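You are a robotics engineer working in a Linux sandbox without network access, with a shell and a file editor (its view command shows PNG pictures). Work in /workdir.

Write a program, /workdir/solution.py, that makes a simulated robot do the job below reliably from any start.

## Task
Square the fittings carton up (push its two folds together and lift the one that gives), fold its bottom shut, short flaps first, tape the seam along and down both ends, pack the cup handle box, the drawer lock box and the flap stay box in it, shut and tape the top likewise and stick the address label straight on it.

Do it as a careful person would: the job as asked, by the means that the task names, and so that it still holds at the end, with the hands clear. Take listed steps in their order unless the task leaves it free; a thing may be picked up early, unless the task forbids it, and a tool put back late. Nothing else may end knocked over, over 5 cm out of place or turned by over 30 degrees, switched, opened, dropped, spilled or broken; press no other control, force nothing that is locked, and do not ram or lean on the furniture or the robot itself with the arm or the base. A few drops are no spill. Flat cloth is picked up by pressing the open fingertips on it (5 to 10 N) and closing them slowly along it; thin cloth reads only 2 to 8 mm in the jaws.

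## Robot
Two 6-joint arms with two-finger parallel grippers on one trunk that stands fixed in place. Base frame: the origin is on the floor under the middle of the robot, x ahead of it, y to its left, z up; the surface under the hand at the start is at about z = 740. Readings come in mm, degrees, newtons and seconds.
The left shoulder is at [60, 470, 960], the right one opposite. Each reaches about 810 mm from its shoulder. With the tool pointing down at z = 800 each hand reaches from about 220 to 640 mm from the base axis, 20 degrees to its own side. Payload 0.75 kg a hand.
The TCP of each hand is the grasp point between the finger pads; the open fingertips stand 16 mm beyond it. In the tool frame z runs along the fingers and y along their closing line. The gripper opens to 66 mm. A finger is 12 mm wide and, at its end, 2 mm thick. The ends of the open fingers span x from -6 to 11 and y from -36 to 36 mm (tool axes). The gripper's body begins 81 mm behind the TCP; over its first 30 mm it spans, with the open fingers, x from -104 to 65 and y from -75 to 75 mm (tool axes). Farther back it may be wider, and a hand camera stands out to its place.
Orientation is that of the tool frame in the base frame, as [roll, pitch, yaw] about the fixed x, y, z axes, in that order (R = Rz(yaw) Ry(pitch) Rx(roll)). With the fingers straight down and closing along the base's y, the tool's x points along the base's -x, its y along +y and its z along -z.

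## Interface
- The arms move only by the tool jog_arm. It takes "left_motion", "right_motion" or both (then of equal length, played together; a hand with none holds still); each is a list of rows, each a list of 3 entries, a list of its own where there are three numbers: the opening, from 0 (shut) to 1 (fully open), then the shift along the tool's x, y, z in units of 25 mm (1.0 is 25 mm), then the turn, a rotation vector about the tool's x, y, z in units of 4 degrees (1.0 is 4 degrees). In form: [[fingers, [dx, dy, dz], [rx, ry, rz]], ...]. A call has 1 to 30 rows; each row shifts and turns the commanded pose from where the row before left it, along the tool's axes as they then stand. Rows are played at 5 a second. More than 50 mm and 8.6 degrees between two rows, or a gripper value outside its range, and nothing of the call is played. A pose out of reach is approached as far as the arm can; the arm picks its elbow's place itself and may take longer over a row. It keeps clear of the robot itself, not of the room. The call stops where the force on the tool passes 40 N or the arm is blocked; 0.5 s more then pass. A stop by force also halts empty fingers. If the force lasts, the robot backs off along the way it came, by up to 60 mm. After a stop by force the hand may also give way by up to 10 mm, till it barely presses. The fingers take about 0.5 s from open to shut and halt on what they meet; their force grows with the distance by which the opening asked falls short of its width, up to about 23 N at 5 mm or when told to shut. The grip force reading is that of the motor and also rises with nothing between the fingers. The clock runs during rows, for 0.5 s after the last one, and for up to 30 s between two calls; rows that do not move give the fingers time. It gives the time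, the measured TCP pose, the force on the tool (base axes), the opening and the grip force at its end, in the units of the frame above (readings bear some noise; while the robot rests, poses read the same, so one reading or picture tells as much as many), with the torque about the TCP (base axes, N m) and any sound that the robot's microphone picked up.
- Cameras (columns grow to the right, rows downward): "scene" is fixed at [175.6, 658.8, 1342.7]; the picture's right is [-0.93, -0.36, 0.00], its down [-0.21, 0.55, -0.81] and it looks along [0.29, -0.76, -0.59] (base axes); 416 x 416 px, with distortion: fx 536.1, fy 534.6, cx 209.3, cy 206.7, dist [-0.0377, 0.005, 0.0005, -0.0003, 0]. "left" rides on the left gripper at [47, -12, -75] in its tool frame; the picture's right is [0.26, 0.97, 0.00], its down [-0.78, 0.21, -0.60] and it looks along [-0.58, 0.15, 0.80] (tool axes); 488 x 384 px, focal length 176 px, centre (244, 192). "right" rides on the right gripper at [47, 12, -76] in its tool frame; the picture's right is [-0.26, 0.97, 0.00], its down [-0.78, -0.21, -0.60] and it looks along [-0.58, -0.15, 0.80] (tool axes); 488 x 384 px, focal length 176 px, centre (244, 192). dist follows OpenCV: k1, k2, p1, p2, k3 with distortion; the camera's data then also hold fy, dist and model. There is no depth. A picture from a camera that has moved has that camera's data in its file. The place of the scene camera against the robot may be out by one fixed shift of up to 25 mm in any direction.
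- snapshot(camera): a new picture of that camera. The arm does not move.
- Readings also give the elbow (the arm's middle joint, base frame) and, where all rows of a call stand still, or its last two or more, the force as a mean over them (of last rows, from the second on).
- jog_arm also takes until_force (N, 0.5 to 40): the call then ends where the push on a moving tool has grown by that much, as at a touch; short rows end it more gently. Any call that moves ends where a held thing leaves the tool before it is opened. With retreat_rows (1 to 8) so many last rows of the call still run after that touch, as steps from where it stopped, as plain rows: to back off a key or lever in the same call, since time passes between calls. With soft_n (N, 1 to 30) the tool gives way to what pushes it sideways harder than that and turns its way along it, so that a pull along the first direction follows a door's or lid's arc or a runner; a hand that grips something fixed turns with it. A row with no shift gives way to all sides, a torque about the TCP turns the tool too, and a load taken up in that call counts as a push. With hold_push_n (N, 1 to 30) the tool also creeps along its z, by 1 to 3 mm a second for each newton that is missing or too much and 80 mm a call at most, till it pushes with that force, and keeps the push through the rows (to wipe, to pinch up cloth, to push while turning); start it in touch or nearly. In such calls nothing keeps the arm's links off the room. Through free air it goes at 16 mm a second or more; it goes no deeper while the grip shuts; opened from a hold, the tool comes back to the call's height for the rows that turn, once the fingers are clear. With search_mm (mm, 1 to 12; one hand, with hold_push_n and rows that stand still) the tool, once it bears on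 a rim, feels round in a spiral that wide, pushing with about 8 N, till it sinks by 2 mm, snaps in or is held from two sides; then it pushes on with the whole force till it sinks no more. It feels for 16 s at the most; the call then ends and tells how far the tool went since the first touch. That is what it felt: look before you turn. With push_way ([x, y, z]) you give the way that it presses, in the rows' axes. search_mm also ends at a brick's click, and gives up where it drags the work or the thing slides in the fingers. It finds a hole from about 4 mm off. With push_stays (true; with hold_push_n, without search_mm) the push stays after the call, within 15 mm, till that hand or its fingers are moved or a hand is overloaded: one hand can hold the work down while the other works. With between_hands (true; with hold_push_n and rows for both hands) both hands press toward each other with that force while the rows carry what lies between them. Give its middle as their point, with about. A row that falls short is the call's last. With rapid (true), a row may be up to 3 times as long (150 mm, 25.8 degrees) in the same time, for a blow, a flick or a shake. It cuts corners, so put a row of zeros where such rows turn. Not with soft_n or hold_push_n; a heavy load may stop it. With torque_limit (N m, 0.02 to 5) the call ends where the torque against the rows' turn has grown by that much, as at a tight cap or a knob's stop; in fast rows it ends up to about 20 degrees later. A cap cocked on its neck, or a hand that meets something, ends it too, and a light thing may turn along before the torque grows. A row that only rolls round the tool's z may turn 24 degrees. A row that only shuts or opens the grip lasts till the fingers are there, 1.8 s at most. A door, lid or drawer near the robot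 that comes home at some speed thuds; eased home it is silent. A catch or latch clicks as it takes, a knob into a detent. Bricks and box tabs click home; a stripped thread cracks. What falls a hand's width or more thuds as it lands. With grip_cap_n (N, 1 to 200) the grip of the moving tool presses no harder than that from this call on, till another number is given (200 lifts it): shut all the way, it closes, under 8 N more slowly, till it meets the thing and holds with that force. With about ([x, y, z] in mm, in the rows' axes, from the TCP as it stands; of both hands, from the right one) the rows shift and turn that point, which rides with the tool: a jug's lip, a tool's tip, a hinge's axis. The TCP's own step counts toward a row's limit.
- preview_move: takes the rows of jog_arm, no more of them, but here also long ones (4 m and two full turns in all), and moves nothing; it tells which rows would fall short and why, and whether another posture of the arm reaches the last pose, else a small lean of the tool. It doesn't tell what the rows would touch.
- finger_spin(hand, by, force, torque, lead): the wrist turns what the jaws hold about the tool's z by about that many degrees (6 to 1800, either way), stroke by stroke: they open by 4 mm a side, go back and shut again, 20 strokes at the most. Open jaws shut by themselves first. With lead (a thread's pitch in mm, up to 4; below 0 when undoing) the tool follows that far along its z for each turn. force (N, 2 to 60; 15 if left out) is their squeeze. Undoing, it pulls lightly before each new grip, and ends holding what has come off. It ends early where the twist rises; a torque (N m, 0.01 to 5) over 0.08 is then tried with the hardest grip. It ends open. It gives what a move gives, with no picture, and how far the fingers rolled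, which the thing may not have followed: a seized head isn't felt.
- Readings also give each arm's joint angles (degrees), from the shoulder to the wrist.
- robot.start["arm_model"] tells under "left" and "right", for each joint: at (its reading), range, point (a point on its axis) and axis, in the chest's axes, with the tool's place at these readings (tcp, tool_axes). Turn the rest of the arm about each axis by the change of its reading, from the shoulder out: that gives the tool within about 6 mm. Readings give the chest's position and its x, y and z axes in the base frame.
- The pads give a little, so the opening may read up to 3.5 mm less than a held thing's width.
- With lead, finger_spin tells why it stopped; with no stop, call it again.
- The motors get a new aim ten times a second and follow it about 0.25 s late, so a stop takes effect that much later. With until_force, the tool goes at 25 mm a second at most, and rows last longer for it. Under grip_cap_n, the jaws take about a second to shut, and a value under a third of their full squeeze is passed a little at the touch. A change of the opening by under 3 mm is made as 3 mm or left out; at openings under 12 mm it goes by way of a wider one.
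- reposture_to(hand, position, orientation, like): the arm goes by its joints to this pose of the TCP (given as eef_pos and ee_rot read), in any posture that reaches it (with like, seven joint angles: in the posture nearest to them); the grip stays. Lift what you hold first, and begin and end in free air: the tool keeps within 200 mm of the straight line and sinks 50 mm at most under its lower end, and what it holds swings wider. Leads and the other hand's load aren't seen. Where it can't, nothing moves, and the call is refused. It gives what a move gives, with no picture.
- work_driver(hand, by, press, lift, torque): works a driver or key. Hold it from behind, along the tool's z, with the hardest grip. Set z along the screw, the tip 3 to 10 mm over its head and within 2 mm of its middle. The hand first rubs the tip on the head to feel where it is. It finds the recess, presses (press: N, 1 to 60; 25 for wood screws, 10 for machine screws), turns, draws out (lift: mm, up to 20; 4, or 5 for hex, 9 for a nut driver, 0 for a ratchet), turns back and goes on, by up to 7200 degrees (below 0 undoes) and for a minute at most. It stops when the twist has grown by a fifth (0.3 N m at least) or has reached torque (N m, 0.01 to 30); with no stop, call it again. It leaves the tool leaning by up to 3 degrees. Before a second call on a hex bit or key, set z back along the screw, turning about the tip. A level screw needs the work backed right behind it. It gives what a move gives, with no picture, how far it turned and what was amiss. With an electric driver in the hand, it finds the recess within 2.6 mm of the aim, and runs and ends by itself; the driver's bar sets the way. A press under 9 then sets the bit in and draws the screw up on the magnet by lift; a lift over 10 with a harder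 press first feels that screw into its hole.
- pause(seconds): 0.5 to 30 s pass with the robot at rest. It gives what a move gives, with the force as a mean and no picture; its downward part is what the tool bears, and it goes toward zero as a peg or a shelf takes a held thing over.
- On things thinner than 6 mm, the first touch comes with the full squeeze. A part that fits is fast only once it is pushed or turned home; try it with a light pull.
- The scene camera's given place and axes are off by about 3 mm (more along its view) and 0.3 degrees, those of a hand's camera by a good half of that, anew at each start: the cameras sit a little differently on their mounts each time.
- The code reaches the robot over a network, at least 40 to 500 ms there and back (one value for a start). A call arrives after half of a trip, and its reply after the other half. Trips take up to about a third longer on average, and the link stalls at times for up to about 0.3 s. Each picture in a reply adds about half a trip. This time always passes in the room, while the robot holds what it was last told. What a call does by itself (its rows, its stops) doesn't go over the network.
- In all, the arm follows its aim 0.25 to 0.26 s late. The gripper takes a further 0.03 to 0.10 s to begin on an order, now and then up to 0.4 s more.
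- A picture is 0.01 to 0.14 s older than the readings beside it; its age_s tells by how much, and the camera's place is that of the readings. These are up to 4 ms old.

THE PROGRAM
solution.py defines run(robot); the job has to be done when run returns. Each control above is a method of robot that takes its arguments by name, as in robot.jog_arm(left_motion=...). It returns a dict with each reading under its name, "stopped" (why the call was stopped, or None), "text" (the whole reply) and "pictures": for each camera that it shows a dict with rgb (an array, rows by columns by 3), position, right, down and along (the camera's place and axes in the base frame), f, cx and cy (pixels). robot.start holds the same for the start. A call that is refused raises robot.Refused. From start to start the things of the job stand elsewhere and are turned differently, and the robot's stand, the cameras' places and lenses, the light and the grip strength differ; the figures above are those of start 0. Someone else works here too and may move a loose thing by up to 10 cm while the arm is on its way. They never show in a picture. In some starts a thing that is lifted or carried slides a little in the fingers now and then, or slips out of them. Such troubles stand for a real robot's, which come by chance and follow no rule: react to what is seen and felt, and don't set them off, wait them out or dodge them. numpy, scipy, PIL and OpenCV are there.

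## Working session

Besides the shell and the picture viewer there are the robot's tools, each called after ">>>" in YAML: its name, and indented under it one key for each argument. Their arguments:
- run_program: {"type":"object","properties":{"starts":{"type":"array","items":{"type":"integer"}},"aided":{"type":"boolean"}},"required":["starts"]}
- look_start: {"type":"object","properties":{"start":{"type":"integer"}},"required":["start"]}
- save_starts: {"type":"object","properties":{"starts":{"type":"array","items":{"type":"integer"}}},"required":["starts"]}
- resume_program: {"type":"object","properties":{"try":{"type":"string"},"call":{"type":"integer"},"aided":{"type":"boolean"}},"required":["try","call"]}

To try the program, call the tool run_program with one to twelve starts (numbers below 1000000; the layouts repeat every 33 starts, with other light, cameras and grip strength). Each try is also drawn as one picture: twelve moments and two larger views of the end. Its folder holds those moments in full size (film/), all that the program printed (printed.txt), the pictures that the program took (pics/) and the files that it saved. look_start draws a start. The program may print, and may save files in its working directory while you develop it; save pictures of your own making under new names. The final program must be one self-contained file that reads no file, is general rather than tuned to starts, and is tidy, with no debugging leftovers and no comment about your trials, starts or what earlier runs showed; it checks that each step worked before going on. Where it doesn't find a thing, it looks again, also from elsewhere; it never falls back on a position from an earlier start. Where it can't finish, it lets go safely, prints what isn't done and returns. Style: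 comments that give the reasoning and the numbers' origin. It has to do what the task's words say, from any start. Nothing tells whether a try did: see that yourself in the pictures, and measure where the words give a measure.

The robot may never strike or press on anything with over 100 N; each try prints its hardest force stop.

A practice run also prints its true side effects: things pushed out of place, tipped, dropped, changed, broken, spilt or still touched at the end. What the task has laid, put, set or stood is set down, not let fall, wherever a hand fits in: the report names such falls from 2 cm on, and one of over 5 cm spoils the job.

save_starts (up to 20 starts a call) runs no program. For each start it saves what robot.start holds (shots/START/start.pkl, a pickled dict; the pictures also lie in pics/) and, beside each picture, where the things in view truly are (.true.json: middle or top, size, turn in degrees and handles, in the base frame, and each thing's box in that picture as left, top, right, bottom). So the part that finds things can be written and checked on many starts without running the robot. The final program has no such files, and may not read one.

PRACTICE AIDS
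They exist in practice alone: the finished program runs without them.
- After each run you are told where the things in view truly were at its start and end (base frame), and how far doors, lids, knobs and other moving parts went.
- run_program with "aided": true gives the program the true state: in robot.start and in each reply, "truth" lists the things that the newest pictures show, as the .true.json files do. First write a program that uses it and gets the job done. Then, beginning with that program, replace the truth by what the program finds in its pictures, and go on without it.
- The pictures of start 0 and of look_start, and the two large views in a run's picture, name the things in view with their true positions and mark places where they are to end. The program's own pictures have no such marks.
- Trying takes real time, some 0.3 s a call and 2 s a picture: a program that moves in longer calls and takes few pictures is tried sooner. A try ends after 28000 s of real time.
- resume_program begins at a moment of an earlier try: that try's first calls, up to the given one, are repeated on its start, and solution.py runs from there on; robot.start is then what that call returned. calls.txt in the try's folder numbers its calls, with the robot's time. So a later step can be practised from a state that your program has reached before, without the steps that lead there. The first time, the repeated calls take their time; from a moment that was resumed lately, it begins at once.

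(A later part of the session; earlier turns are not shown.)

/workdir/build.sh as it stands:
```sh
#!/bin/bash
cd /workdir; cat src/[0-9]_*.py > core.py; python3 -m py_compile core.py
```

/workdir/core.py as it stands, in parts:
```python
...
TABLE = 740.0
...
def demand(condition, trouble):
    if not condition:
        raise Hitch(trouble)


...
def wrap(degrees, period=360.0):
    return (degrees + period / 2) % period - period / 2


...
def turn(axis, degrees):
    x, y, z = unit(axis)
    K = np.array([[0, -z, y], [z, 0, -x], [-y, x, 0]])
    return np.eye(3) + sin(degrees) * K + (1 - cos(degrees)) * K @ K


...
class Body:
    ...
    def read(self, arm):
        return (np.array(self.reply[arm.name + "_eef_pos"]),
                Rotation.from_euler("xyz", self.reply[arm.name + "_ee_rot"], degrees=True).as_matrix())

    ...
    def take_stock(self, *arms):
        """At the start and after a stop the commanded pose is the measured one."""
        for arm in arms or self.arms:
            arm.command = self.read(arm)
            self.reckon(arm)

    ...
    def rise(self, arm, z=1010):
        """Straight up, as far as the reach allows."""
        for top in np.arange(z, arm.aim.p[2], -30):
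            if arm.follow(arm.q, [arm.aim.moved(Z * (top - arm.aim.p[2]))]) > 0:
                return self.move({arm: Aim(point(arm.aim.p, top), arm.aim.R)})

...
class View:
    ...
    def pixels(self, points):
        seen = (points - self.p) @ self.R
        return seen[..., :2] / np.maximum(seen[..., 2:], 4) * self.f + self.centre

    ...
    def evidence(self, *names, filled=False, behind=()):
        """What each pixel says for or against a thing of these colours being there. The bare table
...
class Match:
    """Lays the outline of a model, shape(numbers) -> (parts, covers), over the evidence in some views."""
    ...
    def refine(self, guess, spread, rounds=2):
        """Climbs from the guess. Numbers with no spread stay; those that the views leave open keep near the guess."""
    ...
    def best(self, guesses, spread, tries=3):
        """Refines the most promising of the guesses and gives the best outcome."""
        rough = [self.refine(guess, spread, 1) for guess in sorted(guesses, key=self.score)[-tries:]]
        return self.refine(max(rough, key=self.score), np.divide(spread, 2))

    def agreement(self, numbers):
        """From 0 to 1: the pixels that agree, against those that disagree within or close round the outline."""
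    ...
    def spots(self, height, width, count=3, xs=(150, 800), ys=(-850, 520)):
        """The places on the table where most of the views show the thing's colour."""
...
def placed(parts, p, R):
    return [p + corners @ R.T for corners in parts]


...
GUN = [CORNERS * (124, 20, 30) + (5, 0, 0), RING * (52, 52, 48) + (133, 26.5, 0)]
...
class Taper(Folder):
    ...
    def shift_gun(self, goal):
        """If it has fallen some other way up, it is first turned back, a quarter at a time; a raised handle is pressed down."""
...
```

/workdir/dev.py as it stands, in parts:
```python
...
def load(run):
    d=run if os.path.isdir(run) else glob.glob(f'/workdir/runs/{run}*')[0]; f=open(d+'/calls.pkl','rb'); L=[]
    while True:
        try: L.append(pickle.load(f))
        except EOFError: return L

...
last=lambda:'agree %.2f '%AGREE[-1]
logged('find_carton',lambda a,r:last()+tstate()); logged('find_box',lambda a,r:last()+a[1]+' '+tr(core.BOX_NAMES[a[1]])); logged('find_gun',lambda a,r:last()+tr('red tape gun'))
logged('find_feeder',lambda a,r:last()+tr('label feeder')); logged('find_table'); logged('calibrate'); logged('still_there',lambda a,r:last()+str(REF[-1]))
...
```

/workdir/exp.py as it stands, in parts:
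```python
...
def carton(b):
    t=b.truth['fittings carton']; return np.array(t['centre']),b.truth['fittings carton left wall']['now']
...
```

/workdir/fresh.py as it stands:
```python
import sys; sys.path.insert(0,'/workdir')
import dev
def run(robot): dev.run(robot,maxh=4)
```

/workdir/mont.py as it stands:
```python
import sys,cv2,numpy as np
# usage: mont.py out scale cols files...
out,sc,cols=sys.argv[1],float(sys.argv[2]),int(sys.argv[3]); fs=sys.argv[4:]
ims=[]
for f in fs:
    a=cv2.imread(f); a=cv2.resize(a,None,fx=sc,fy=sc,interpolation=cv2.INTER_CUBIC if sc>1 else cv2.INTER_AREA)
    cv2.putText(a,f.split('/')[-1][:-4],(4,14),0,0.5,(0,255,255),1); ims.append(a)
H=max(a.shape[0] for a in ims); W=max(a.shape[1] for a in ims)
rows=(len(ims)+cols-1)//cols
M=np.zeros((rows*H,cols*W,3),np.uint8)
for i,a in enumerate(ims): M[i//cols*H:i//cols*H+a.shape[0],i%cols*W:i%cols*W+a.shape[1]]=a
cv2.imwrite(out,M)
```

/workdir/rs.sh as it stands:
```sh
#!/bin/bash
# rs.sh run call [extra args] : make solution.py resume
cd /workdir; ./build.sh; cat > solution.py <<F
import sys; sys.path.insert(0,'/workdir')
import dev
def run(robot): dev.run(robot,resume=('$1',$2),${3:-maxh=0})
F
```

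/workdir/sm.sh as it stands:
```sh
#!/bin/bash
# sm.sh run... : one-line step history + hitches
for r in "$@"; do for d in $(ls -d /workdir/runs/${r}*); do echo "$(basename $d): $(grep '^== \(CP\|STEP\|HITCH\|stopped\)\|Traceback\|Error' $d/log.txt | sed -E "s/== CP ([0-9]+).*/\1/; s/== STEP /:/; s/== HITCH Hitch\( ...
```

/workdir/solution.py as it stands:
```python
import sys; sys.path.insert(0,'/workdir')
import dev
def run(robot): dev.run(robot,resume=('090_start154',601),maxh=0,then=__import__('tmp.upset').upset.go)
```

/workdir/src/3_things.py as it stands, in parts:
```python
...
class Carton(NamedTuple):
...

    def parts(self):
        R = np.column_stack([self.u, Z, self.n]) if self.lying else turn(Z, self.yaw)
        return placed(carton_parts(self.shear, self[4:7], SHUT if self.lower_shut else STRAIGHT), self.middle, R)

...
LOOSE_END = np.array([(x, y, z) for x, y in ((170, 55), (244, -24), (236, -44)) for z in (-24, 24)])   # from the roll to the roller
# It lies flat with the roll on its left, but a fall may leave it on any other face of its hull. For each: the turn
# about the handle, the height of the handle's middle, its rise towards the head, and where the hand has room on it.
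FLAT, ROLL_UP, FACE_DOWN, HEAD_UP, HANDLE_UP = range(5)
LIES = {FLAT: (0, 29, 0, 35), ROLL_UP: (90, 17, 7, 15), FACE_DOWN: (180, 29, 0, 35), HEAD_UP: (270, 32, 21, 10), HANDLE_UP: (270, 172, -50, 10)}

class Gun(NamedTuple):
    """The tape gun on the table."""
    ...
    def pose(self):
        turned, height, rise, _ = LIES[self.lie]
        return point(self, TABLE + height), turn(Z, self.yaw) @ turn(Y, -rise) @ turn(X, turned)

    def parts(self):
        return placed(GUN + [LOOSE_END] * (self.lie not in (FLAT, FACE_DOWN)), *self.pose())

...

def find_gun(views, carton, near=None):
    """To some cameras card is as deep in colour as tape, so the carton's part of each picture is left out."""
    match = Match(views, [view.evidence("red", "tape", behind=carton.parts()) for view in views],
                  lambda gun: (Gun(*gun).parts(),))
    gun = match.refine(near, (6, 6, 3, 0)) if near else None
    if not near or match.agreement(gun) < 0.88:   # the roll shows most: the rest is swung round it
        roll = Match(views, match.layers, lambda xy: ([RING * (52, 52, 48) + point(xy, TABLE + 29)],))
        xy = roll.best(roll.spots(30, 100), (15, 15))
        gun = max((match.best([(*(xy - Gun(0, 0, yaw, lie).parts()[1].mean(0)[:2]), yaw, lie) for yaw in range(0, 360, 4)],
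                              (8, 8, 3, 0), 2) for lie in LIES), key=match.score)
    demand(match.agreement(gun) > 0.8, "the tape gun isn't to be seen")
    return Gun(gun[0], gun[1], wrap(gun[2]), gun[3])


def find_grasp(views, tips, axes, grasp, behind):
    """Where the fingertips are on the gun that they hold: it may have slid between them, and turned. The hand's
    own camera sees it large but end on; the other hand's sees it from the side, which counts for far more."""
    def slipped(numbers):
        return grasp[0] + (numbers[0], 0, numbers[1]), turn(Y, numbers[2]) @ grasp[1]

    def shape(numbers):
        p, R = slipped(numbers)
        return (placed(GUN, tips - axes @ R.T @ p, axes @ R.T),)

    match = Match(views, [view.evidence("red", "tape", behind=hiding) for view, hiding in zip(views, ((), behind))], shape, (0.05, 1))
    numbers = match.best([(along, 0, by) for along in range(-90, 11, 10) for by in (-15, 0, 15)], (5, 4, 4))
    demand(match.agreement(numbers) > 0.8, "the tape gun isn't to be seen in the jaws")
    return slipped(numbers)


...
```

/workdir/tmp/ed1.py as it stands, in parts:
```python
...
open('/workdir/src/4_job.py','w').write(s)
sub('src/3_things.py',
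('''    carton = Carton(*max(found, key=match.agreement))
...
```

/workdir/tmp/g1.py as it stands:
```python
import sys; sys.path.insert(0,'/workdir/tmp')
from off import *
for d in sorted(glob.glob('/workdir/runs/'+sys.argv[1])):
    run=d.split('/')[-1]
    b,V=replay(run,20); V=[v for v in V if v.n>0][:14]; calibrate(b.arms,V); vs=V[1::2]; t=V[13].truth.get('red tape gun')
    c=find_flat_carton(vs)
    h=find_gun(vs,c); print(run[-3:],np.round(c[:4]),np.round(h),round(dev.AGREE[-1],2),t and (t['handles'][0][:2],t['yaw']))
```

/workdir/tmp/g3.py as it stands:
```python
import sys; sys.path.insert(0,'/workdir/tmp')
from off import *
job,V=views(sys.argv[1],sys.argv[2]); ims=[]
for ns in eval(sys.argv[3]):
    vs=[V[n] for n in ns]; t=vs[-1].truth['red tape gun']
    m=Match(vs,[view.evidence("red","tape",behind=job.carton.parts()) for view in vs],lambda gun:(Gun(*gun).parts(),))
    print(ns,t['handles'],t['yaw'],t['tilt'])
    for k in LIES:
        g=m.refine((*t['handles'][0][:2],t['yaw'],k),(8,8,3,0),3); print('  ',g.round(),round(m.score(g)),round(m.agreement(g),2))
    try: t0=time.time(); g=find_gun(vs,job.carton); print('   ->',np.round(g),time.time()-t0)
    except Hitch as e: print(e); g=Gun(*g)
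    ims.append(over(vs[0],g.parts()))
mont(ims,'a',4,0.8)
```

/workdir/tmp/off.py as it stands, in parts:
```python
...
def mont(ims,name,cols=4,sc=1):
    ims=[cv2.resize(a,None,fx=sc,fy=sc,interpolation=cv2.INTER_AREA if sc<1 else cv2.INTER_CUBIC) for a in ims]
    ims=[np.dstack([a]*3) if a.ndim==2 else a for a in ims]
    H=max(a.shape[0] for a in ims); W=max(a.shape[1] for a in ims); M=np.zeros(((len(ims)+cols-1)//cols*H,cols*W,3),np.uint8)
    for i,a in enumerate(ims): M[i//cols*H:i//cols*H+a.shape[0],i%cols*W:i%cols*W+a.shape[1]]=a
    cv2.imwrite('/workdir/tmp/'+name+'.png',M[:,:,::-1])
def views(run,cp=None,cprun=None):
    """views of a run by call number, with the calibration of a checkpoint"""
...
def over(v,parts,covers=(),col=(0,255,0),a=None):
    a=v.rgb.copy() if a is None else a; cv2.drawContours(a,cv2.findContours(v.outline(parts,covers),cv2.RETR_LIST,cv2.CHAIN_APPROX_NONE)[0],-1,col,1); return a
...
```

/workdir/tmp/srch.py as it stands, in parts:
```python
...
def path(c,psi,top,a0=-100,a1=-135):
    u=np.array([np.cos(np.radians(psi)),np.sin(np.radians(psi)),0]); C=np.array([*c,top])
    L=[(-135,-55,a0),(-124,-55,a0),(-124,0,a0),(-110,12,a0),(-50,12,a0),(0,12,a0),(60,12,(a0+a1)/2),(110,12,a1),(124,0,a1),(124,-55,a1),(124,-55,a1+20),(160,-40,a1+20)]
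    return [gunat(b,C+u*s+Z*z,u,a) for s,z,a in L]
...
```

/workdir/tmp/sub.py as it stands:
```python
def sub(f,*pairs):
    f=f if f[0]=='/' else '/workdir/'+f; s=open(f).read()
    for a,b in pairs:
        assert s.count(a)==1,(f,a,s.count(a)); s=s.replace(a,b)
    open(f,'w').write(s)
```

```bash
cd /workdir; ls runs/094_start154/my | grep ov_ | tail -3; python3 mont.py tmp/b.png 1 3 $(ls runs/094_start154/my/ov_*find_gun.jpg | tail -2 | head -1) $(ls runs/094_start154/my/ov_*find_gun.jpg | head -1) runs/094_start154/film/11*
```

```text
ov_661_find_gun.jpg
ov_669_find_gun.jpg
ov_673_find_gun.jpg
```

View /workdir/tmp/b.png

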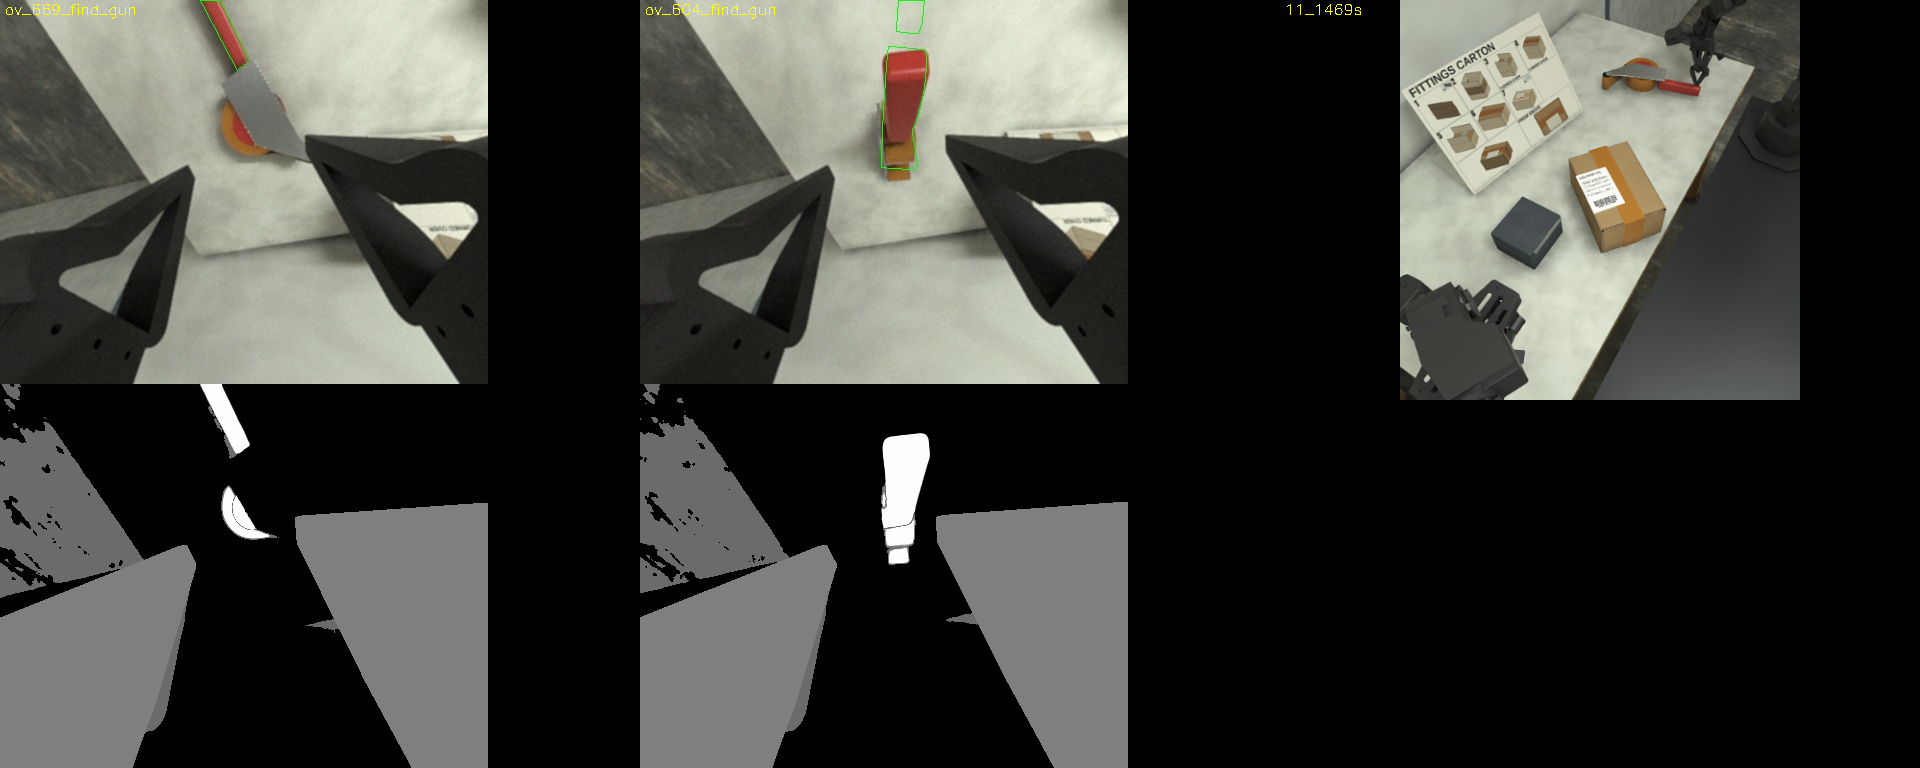

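```bash
cd /workdir; cat > tmp/pl.py <<'E'
import sys; sys.path.insert(0,'/workdir/tmp')
from off import *
job,V=views('094_start154','601','090_start154'); ns=sorted(V); print(ns)
v=V[ns[-2]]; t=v.truth['red tape gun']; print(t)
p=np.array([379,-625,761.]); R=turn(Z,17.5)@turn(Y,-4)@turn(X,180)
ims=[]
for z in (-28,):
    xs=np.arange(-20,260,.33); ys=np.arange(-70,100,.33)
    g=p+xs[None,:,None]*R[:,0]+ys[:,None,None]*R[:,1]+z*R[:,2]
    im=cv2.remap(v.rgb,v.pixels(g).astype(np.float32),None,cv2.INTER_CUBIC)
    for x in range(0,260,20): im[::8,int((x+20)/.33)]=(0,255,0); cv2.putText(im,str(x),(int((x+20)/.33),12),0,.4,(0,0,255))
    for y in range(-60,100,20): im[int((y+70)/.33),::8]=(0,255,0); cv2.putText(im,str(y),(2,int((y+70)/.33)),0,.4,(0,0,255))
    ims+=[im,over(v,placed(GUN,p,R))]
mont(ims,'a',2)
E
python3 tmp/pl.py
```

```text
[604, 609, 611, 613, 615, 617, 619, 623, 631, 635, 643, 645, 649, 657, 661, 669, 673]
{'name': 'red tape gun', 'centre': [484.0, -611.0, 767.0], 'size': [307.0, 125.0, 58.0], 'yaw': 18.0, 'tilt': 176, 'foot_top_z': [727.0, 808.0], 'handles': [[390.0, -623.0, 761.0]]}
```

View /workdir/tmp/a.png

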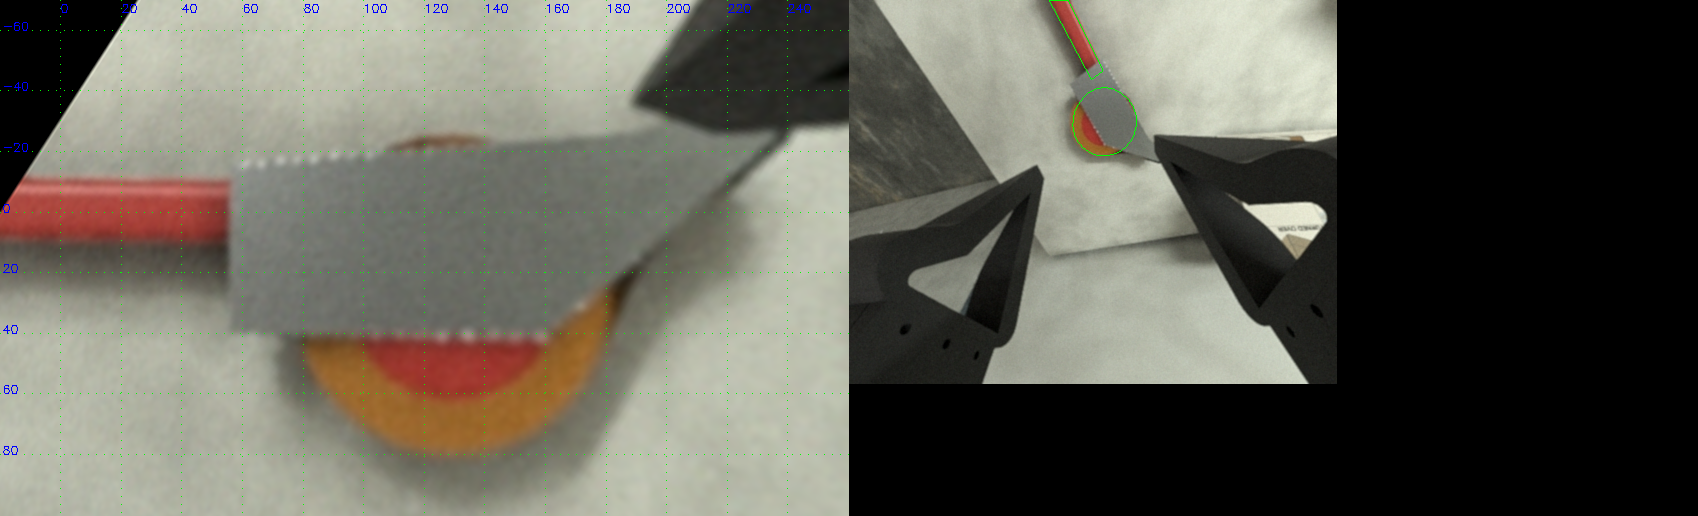

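```bash
cd /workdir; python3 - <<'E'
import sys; sys.path.insert(0,'tmp')
from sub import sub
sub('src/3_things.py',("FACE_DOWN: (180, 29, 0, 35)","FACE_DOWN: (180, 21, 4, 35)"),
("# It lies flat with the roll","SIDE_PLATE = np.array([(56, -17, -28), (56, 40, -28), (160, 42, -28), (240, -26, -28)])\n# It lies flat with the roll"),
('''    def parts(self):
        return placed(GUN + [LOOSE_END] * (self.lie not in (FLAT, FACE_DOWN)), *self.pose())
''','''    def shape(self):
        """The red and brown parts that show, and the steel that hides some of them."""
        return (placed(GUN + [LOOSE_END] * (self.lie not in (FLAT, FACE_DOWN)), *self.pose()),
                placed([SIDE_PLATE] * (self.lie == FACE_DOWN), *self.pose()))
'''))
s=open('src/3_things.py').read()
a=s.index('def find_gun'); b=s.index('def find_grasp')
s=s[:a]+'''def find_gun(views, carton, near=None):
    """To some cameras card is as deep in colour as tape, so the carton's part of each picture is left out."""
    match = Match(views, [view.evidence("red", "tape", behind=carton.parts()) for view in views], lambda gun: Gun(*gun).shape())
    gun = match.refine(near, (6, 6, 3, 0)) if near else None
    if not near or match.agreement(gun) < 0.88:   # the handle or the roll shows most: the rest is swung round it
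        found = [match.best([(*(xy - Gun(0, 0, yaw, lie).shape()[0][part].mean(0)[:2]), yaw, lie) for part in (0, 1)
                             for xy in match.spots(Gun(0, 0, 0, lie).shape()[0][part][:, 2].mean() - TABLE, 70) for yaw in range(0, 360, 8)],
                            (12, 12, 5, 0), 4) for lie in LIES]
        gun = max(found, key=match.score)
    demand(match.agreement(gun) > 0.8, "the tape gun isn't to be seen")
    return Gun(gun[0], gun[1], wrap(gun[2]), gun[3])


'''+s[b:]
open('src/3_things.py','w').write(s)
E
./build.sh; sed -i 's/job,V=views(sys.argv\[1\],sys.argv\[2\])/job,V=views(sys.argv[1],sys.argv[2],*sys.argv[4:])/; s/lambda gun:(Gun(\*gun).parts(),)/lambda gun:Gun(*gun).shape()/; s/over(vs\[0\],g.parts())/over(vs[0],*g.shape())/' tmp/g3.py; python3 tmp/g3.py 094_start154 601 "[(604,),(669,),(657,),(661,),(631,),(635,)]" 090_start154 | grep -v "^   \["; python3 tmp/g1.py '08[58]*'
```

```text
(604,) [[477.0, -601.0, 908.0]] -9.0 90Traceback (most recent call last):
  File "/workdir/tmp/g3.py", line 9, in <module>
    g=m.refine((*t['handles'][0][:2],t['yaw'],k),(8,8,3,0),3); print('  ',g.round(),round(m.score(g)),round(m.agreement(g),2))
  File "/workdir/dev.py", line 75, in rf
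    def rf(s,g,*a,**k): r=_rf(s,g,*a,**k); REF.append((r-np.array(g,float))[:3].round(1)); return r
                          ~~~^^^^^^^^^^^^
  File "/workdir/core.py", line 559, in refine
    x = minimize(lambda x: x @ x - self.score(guess + x @ free), x, method="Nelder-Mead",
        ~~~~~~~~^^^^^^^^^^^^^^^^^^^^^^^^^^^^^^^^^^^^^^^^^^^^^^^^^^^^^^^^^^^^^^^^^^^^^^^^^
                 options=dict(initial_simplex=x + reach * np.vstack([0 * x, np.eye(len(x))]), xatol=0.03, fatol=3)).x
                 ^^^^^^^^^^^^^^^^^^^^^^^^^^^^^^^^^^^^^^^^^^^^^^^^^^^^^^^^^^^^^^^^^^^^^^^^^^^^^^^^^^^^^^^^^^^^^^^^^^
    res = _minimize_neldermead(fun, x0, args, callback, bounds=bounds,
                               **options)
    fsim[k] = func(sim[k])
              ~~~~^^^^^^^^
    fx = function(np.copy(x), *(wrapper_args + args))
  File "/workdir/core.py", line 559, in <lambda>
    x = minimize(lambda x: x @ x - self.score(guess + x @ free), x, method="Nelder-Mead",
                                   ~~~~~~~~~~^^^^^^^^^^^^^^^^^^
  File "/workdir/core.py", line 551, in score
    model = self.shape(numbers)
  File "/workdir/tmp/g3.py", line 6, in <lambda>
    m=Match(vs,[view.evidence("red","tape",behind=job.carton.parts()) for view in vs],lambda gun:Gun(*gun).shape())
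                                                                                                 ~~~~~~~~~~~~~~~^^
  File "/workdir/core.py", line 739, in shape
    placed([SIDE_PLATE] * (self.lie == FACE_DOWN), *self.pose()))
           ~~~~~~~~~~~~~^~~~~~~~~~~~~~~~~~~~~~~~~
TypeError: can't multiply sequence by non-int of type 'numpy.bool'
Traceback (most recent call last):
  File "/workdir/tmp/g1.py", line 7, in <module>
    h=find_gun(vs,c); print(run[-3:],np.round(c[:4]),np.round(h),round(dev.AGREE[-1],2),t and (t['handles'][0][:2],t['yaw']))
  File "/workdir/dev.py", line 55, in g
    try: r=f(*a,**k)
           ~^^^^^^^^
  File "/workdir/core.py", line 797, in find_gun
    found = [match.best([(*(xy - Gun(0, 0, yaw, lie).shape()[0][part].mean(0)[:2]), yaw, lie) for part in (0, 1)
             ~~~~~~~~~~^^^^^^^^^^^^^^^^^^^^^^^^^^^^^^^^^^^^^^^^^^^^^^^^^^^^^^^^^^^^^^^^^^^^^^^^^^^^^^^^^^^^^^^^^
  File "/workdir/core.py", line 565, in best
    rough = [self.refine(guess, spread, 1) for guess in sorted(guesses, key=self.score)[-tries:]]
             ~~~~~~~~~~~^^^^^^^^^^^^^^^^^^
  File "/workdir/dev.py", line 75, in rf
    def rf(s,g,*a,**k): r=_rf(s,g,*a,**k); REF.append((r-np.array(g,float))[:3].round(1)); return r
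                          ~~~^^^^^^^^^^^^
  File "/workdir/core.py", line 559, in refine
    x = minimize(lambda x: x @ x - self.score(guess + x @ free), x, method="Nelder-Mead",
        ~~~~~~~~^^^^^^^^^^^^^^^^^^^^^^^^^^^^^^^^^^^^^^^^^^^^^^^^^^^^^^^^^^^^^^^^^^^^^^^^^
  File "/workdir/core.py", line 559, in <lambda>
    x = minimize(lambda x: x @ x - self.score(guess + x @ free), x, method="Nelder-Mead",
                                   ~~~~~~~~~~^^^^^^^^^^^^^^^^^^
  File "/workdir/core.py", line 551, in score
    model = self.shape(numbers)
  File "/workdir/core.py", line 794, in <lambda>
    match = Match(views, [view.evidence("red", "tape", behind=carton.parts()) for view in views], lambda gun: Gun(*gun).shape())
                                                                                                              ~~~~~~~~~~~~~~~^^
  File "/workdir/core.py", line 739, in shape
    placed([SIDE_PLATE] * (self.lie == FACE_DOWN), *self.pose()))
           ~~~~~~~~~~~~~^~~~~~~~~~~~~~~~~~~~~~~~~
TypeError: can't multiply sequence by non-int of type 'numpy.bool'
```

```bash
cd /workdir; python3 - <<'E'
import sys; sys.path.insert(0,'tmp')
from sub import sub
sub('src/3_things.py',('''        return (placed(GUN + [LOOSE_END] * (self.lie not in (FLAT, FACE_DOWN)), *self.pose()),
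                placed([SIDE_PLATE] * (self.lie == FACE_DOWN), *self.pose()))
''','''        parts, covers = {FLAT: (GUN, []), FACE_DOWN: (GUN, [SIDE_PLATE])}.get(self.lie, (GUN + [LOOSE_END], []))
        return placed(parts, *self.pose()), placed(covers, *self.pose())
'''))
E
./build.sh; python3 tmp/g3.py 094_start154 601 "[(604,),(669,),(657,),(661,),(631,),(635,)]" 090_start154 2>&1| grep -v "^   \[" | tail -14; time python3 tmp/g1.py '08[58]*' 2>&1 | tail -12
```

```text
(604,) [[477.0, -601.0, 908.0]] -9.0 90
   -> [ 467. -604.  -10.    4.] 0.6583433151245117
(669,) [[390.0, -623.0, 761.0]] 18.0 176
   -> [ 378. -625.   17.    2.] 0.7443983554840088
(657,) [[360.0, -604.0, 772.0]] 2.0 90
   -> [ 350. -606.    2.    3.] 0.7516880035400391
(661,) [[360.0, -604.0, 772.0]] 2.0 90
   -> [ 349. -605.    2.    3.] 0.8569891452789307
(631,) [[395.0, -552.0, 769.0]] -37.0 0
   -> [ 385. -553.  -38.    0.] 0.7189164161682129
(635,) [[395.0, -552.0, 769.0]] -37.0 0
   -> [ 383. -551.  -38.    0.] 0.7868697643280029
145 [ 482. -184.   90.    1.] [ 413. -552.    9.    0.] 0.95 ([415.0, -549.0], 10.0)
146 [ 542. -262.   87.    1.] [ 372. -620.   10.    0.] 0.94 ([368.0, -624.0], 10.0)
147 [ 576. -373.   93.    2.] [ 330. -689.   20.    0.] 0.94 ([334.0, -682.0], 21.0)
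148 [ 359. -243.  108.    1.] [ 335. -629.   13.    0.] 0.94 ([341.0, -627.0], 14.0)
149 [ 479. -281.   97.    2.] [ 390. -589.    2.    0.] 0.94 ([383.0, -591.0], 2.0)
150 [ 408. -317.  104.    3.] [ 367. -590.   -2.    0.] 0.92 ([364.0, -587.0], -2.0)
151 [ 384. -279.   61.    2.] [ 419. -610.   11.    0.] 0.95 ([426.0, -606.0], 14.0)
152 [ 498. -246.   84.    2.] [ 415. -563.   11.    0.] 0.96 ([411.0, -561.0], 12.0)
153 [ 468. -330.   93.    1.] [ 372. -641.    8.    0.] 0.93 ([374.0, -640.0], 9.0)
154 [ 369. -262.   94.   -0.] [ 364. -567.    7.    0.] 0.94 ([375.0, -566.0], 8.0)
155 [ 362. -322.  111.    2.] [ 276. -628.    1.    0.] 0.95 ([293.0, -622.0], 2.0)
156 [ 258. -239.  104.    3.] [ 385. -560.   13.    0.] 0.92 ([385.0, -561.0], 13.0)
real	2m38.462s
user	3m23.524s
sys	0m11.528s
```

```bash
cd /workdir; cat > tmp/upset.py <<'E'
import core, dev, numpy as np
from core import *
def go(job):
    job.body.reply=job.body.robot.start; job.body.take_stock(); job.rise(job.right,1000); job.gun=Gun(380,-620,0)
    job.shift_gun(job.gun_home)
E
./rs.sh 090_start154 601 "maxh=0,then=__import__('tmp.upset').upset.go"; grep -n "^68[3-6]" runs/094_start154/calls.txt | cut -c1-100
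```

```text
683:683 1460.2 s jog_arm
684:684 1461.7 s jog_arm
685:685 1462.1 s snapshot
686:686 1464.9 s jog_arm
```

>>> resume_program:
  try: "094_start154"
  call: 684
  aided: true

```text
start 154: the program ran to its end; ended at 1539 s after 39 calls; force stops 0; side effects: none; picture: runs/095_start154/film.png
truly, at the start (base frame, mm): fittings carton middle [368.0, -184.0, 742.0], turned -86.0 degrees; cup handle box middle [527.0, 257.0, 761.0], turned 59.0 degrees; fittings carton inside top [323.0, -187.0, 818.0], turned -86.0 degrees; drawer lock box middle [317.0, 35.0, 760.0], turned 43.0 degrees; flap stay box middle [353.0, 280.0, 757.0], turned 11.0 degrees; address label middle [460.0, 52.0, 815.0], turned -91.0 degrees; label feeder middle [486.0, 52.0, 777.0], turned -91.0 degrees; fittings carton left bottom flap middle [281.0, -156.0, 748.0], turned to 0.0 degrees (shut 90.0, open 0.0); fittings carton left wall middle [365.0, -149.0, 748.0], turned to 2.0 degrees (shut 90.0, open 0.0); fittings carton front bottom flap middle [279.0, -191.0, 742.0], turned to 0.0 degrees (shut 90.0, open 0.0); fittings carton left top flap middle [450.0, -142.0, 748.0], turned to 0.0 degrees (shut 90.0, open 0.0); fittings carton front top flap middle [457.0, -177.0, 742.0], turned to 0.0 degrees (shut 90.0, open 0.0); fittings carton back wall middle [380.0, -333.0, 751.0], turned to 178.0 degrees (shut 90.0, open 0.0); fittings carton back bottom flap middle [291.0, -340.0, 751.0], turned to 0.0 degrees (shut 90.0, open 0.0); fittings carton back top flap middle [468.0, -327.0, 751.0], turned to 0.0 degrees (shut 90.0, open 0.0)
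truly, at the end (base frame, mm): fittings carton middle [410.0, -71.0, 792.0], turned -39.0 degrees; address label middle [383.0, -96.0, 846.0], turned -128.0 degrees; red tape gun middle [469.0, -540.0, 769.0], turned 7.0 degrees; label feeder middle [486.0, 52.0, 777.0], turned -91.0 degrees; fittings carton right wall middle [449.0, -202.0, 792.0], turned to 89.2 degrees (shut 90.0, open 0.0); fittings carton right top flap middle [419.0, -179.0, 837.0], turned to 92.5 degrees (shut 90.0, open 0.0); fittings carton back top flap middle [339.0, -162.0, 843.0], turned to 90.1 degrees (shut 90.0, open 0.0)
truly, parts that move: fittings carton left bottom flap turns from 90 (shut) to 0 (open) degrees: 0 at the start, 0 to 0 on the way, 0 at the end; fittings carton left wall turns from 90 (shut) to 0 (open) degrees: 2 at the start, 2 to 89.2 on the way, 89.2 at the end; fittings carton front bottom flap turns from 90 (shut) to 0 (open) degrees: 0 at the start, 0 to 0 on the way, 0 at the end; fittings carton left top flap turns from 90 (shut) to 0 (open) degrees: 0 at the start, 0 to 93.1 on the way, 93.1 at the end; fittings carton front top flap turns from 90 (shut) to 0 (open) degrees: 0 at the start, 0 to 90.4 on the way, 90.4 at the end; fittings carton back wall turns from 90 (shut) to 0 (open) degrees: 178 at the start, 90.8 to 178 on the way, 90.8 at the end; fittings carton back bottom flap turns from 90 (shut) to 0 (open) degrees: 0 at the start, 0 to 0 on the way, 0 at the end; fittings carton back top flap turns from 90 (shut) to 0 (open) degrees: 0 at the start, 0 to 90.1 on the way, 90.1 at the end
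```

```bash
cd /workdir; grep -v "^#" runs/095_start154/log.txt | cut -c1-150; ./build.sh; cp fresh.py solution.py
```

```text
   find_gun [ 377.9 -625.1   17.3    2. ] agree 0.87 true [390.0, -623.0, 761.0] 18.0 176
   find_gun [ 376.7 -624.4   17.1    2. ] agree 0.92 true [390.0, -623.0, 761.0] 18.0 176
   find_gun [ 366.8 -577.5  -12.3    3. ] agree 0.91 true [375.0, -576.0, 772.0] -12.0 90
   find_gun [ 365.3 -576.5  -12.5    3. ] agree 0.95 true [375.0, -576.0, 772.0] -12.0 90
   find_gun [ 394.6 -558.8  -37.7    0. ] agree 0.93 true [403.0, -557.0, 769.0] -37.0 0
   find_gun [ 391.4 -555.7  -37.9    0. ] agree 0.96 true [403.0, -557.0, 769.0] -37.0 0
   find_gun [ 368.6 -569.4    6.1    0. ] agree 0.94 true [378.0, -568.0, 769.0] 7.0 0
```

```bash
cd /workdir; cat build.sh; ./sm.sh 088_start152 | cut -c1-900; grep -n -B12 -A3 "isn't in the jaws" runs/088_start152/log.txt | cut -c1-150
```

```text
#!/bin/bash
cd /workdir; cat src/[0-9]_*.py > core.py; python3 -m py_compile core.py
088_start152: 67:square 82:square 95:square 121:roll 139:short 157:long 169:long 186:tape 236:roll 249:roll 260:roll 272:roll 284:pack 296:pack 325:pack 331:pack  !!"the drawer lock box isn't in the jaws"  354:pack 380:pack 386:pack 416:pack 422:short 432:long 444:long 459:long 476:tape 533:label 576:None 
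335-   find_box FAILED the drawer lock box isn't to be seen [np.float64(0.0)]
336-#337 t577 l [366  11 980] e[5 0 2] F[-2  4 -1] o66
337-#338 t580 l [ 310  330 1000] e[ 1  1 -1] F[ 2 -2  1] o66
338-#339 t582 l [383 224 931] e[1 2 0] F[-2  2  0] o66
339-   find_box [393.7 214.9 -88.4  85.   52.   40. ] agree 0.96 blue true [390.0, 215.0, 760.0] 92.0 0
340-#341 t587 l [393 227 875] e[1 0 2] F[-2  1  0] o66
341-#342 t588 l [393 227 825] e[-1  0  4] F[ 0 -1  2] o66
342-   find_box [393.6 214.6 -88.   85.   52.   40. ] agree 0.89 blue true [390.0, 215.0, 760.0] 92.0 0
343-#344 t590 l [393 227 787] e[-1  1 -1] F[0 0 1] o66
344-#345 t591 l [393 227 787] e[-1  1 -1] F[0 0 1] o66
345-#346 t592 l [393 227 755] e[ 1 -4  5] F[-6  1 15] o65
346-#347 t594 l [393 227 755] e[ 0 -1 -2] F[0 0 3] o0
347:== HITCH Hitch("the drawer lock box isn't in the jaws")
348-#348 t596 l [393 226 753] e[-1  2 -5] F[0 0 1] o25
349-#349 t598 l [393 226 818] e[ 0  3 -5] F[ 1  0 -2] o25
350-#350 t600 l [ 393  226 1010] e[ 2  1 -6] F[ 0  0 -2] o25
```

```bash
cd /workdir; python3 - <<'E'
import sys; sys.path.insert(0,'/workdir/tmp')
from off import *
last=None
for n,name,k,r in dev.load('088_start152'):
    t=[t for t in r.get('truth') or [] if 'drawer' in t['name']]
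    if t and 338<n<372 and (t[0]['centre'],t[0]['yaw'])!=last: last=(t[0]['centre'],t[0]['yaw']); print(n,name,t[0]['centre'],t[0]['yaw'],t[0]['tilt'],r.get('heard'))
E
grep -h -B14 "HITCH.*box has been moved" runs/08*/log.txt | grep -E "find_box|HITCH" | cut -c1-130
```

```text
339 jog_arm [390.0, 215.0, 760.0] 92.0 0 None
344 jog_arm [452.0, 230.0, 760.0] 94.0 0 None
346 jog_arm [459.0, 229.0, 760.0] 94.0 0 None
369 jog_arm [458.0, 229.0, 760.0] 93.0 0 None
370 jog_arm [377.0, -17.0, 981.0] -171.0 27 None
   find_box FAILED the drawer lock box isn't to be seen [np.float64(0.08737864077669903)]
   find_box [424.8 215.   89.8  85.   52.   40. ] agree 0.96 blue true [418.0, 218.0, 760.0] 90.0 0
   find_box [480.2 220.4  91.1  85.   52.   40. ] agree 0.98 blue true [476.0, 223.0, 760.0] 92.0 0
== HITCH Hitch('the drawer lock box has been moved')
   find_box [296.7 214.   95.2  85.   52.   40. ] agree 0.96 blue true [298.0, 216.0, 760.0] 95.0 0
   find_box [320.6  -1.8 150.3 100.   55.   42. ] agree 0.96 green true [323.0, 0.0, 761.0] -30.0 0
   find_box [353.4  16.5 147.5 100.   55.   42. ] agree 0.80 green true [367.0, 24.0, 761.0] -33.0 0
== HITCH Hitch('the cup handle box has been moved')
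   find_box [ 410.4 -119.2   11.5   90.    45.    35. ] agree 0.66 red true [406.0, -111.0, 757.0] -167.0 0
   find_box [531.4 -39.6 154.9  85.   52.   40. ] agree 0.67 blue true [524.0, -33.0, 760.0] -27.0 0
   find_box [288.8  42.5  93.7 100.   55.   42. ] agree 0.84 green true [284.0, 47.0, 761.0] -84.0 0
   find_box [290.   42.4  95.1 100.   55.   42. ] agree 0.96 green true [284.0, 47.0, 761.0] -84.0 0
   find_box [320.2  -9.1  97.1 100.   55.   42. ] agree 0.99 green true [316.0, -5.0, 761.0] -82.0 0
== HITCH Hitch('the cup handle box has been moved')
   find_box [495.7 -28.1  40.3  90.   45.   35. ] agree 0.87 red true [490.0, -24.0, 757.0] -139.0 0
   find_box [335.7 -11.9 -23.2  85.   52.   40. ] agree 0.93 blue true [334.0, -8.0, 760.0] 155.0 0
   find_box [372.3 114.2  97.6 100.   55.   42. ] agree 0.96 green true [370.0, 116.0, 761.0] -81.0 0
   find_box [374.3 114.  279.2 100.   55.   42. ] agree 0.95 green true [370.0, 116.0, 761.0] -81.0 0
   find_box [421.7  76.  281.1 100.   55.   42. ] agree 0.95 green true [417.0, 78.0, 761.0] -79.0 0
== HITCH Hitch('the cup handle box has been moved')
   find_box [351.8 277.5  10.   90.   45.   35. ] agree 0.88 red true [353.0, 280.0, 757.0] 11.0 0
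   find_box [314.4  31.6  42.7  85.   52.   40. ] agree 0.95 blue true [317.0, 35.0, 760.0] 43.0 0
   find_box [527.5 253.3  56.8 100.   55.   42. ] agree 0.76 green true [527.0, 257.0, 761.0] 59.0 0
   find_box [314.5  32.6  42.6  85.   52.   40. ] agree 0.96 blue true [317.0, 35.0, 760.0] 43.0 0
   find_box [355.2   2.2  42.7  85.   52.   40. ] agree 0.98 blue true [358.0, 6.0, 760.0] 43.0 0
== HITCH Hitch('the drawer lock box has been moved')
```

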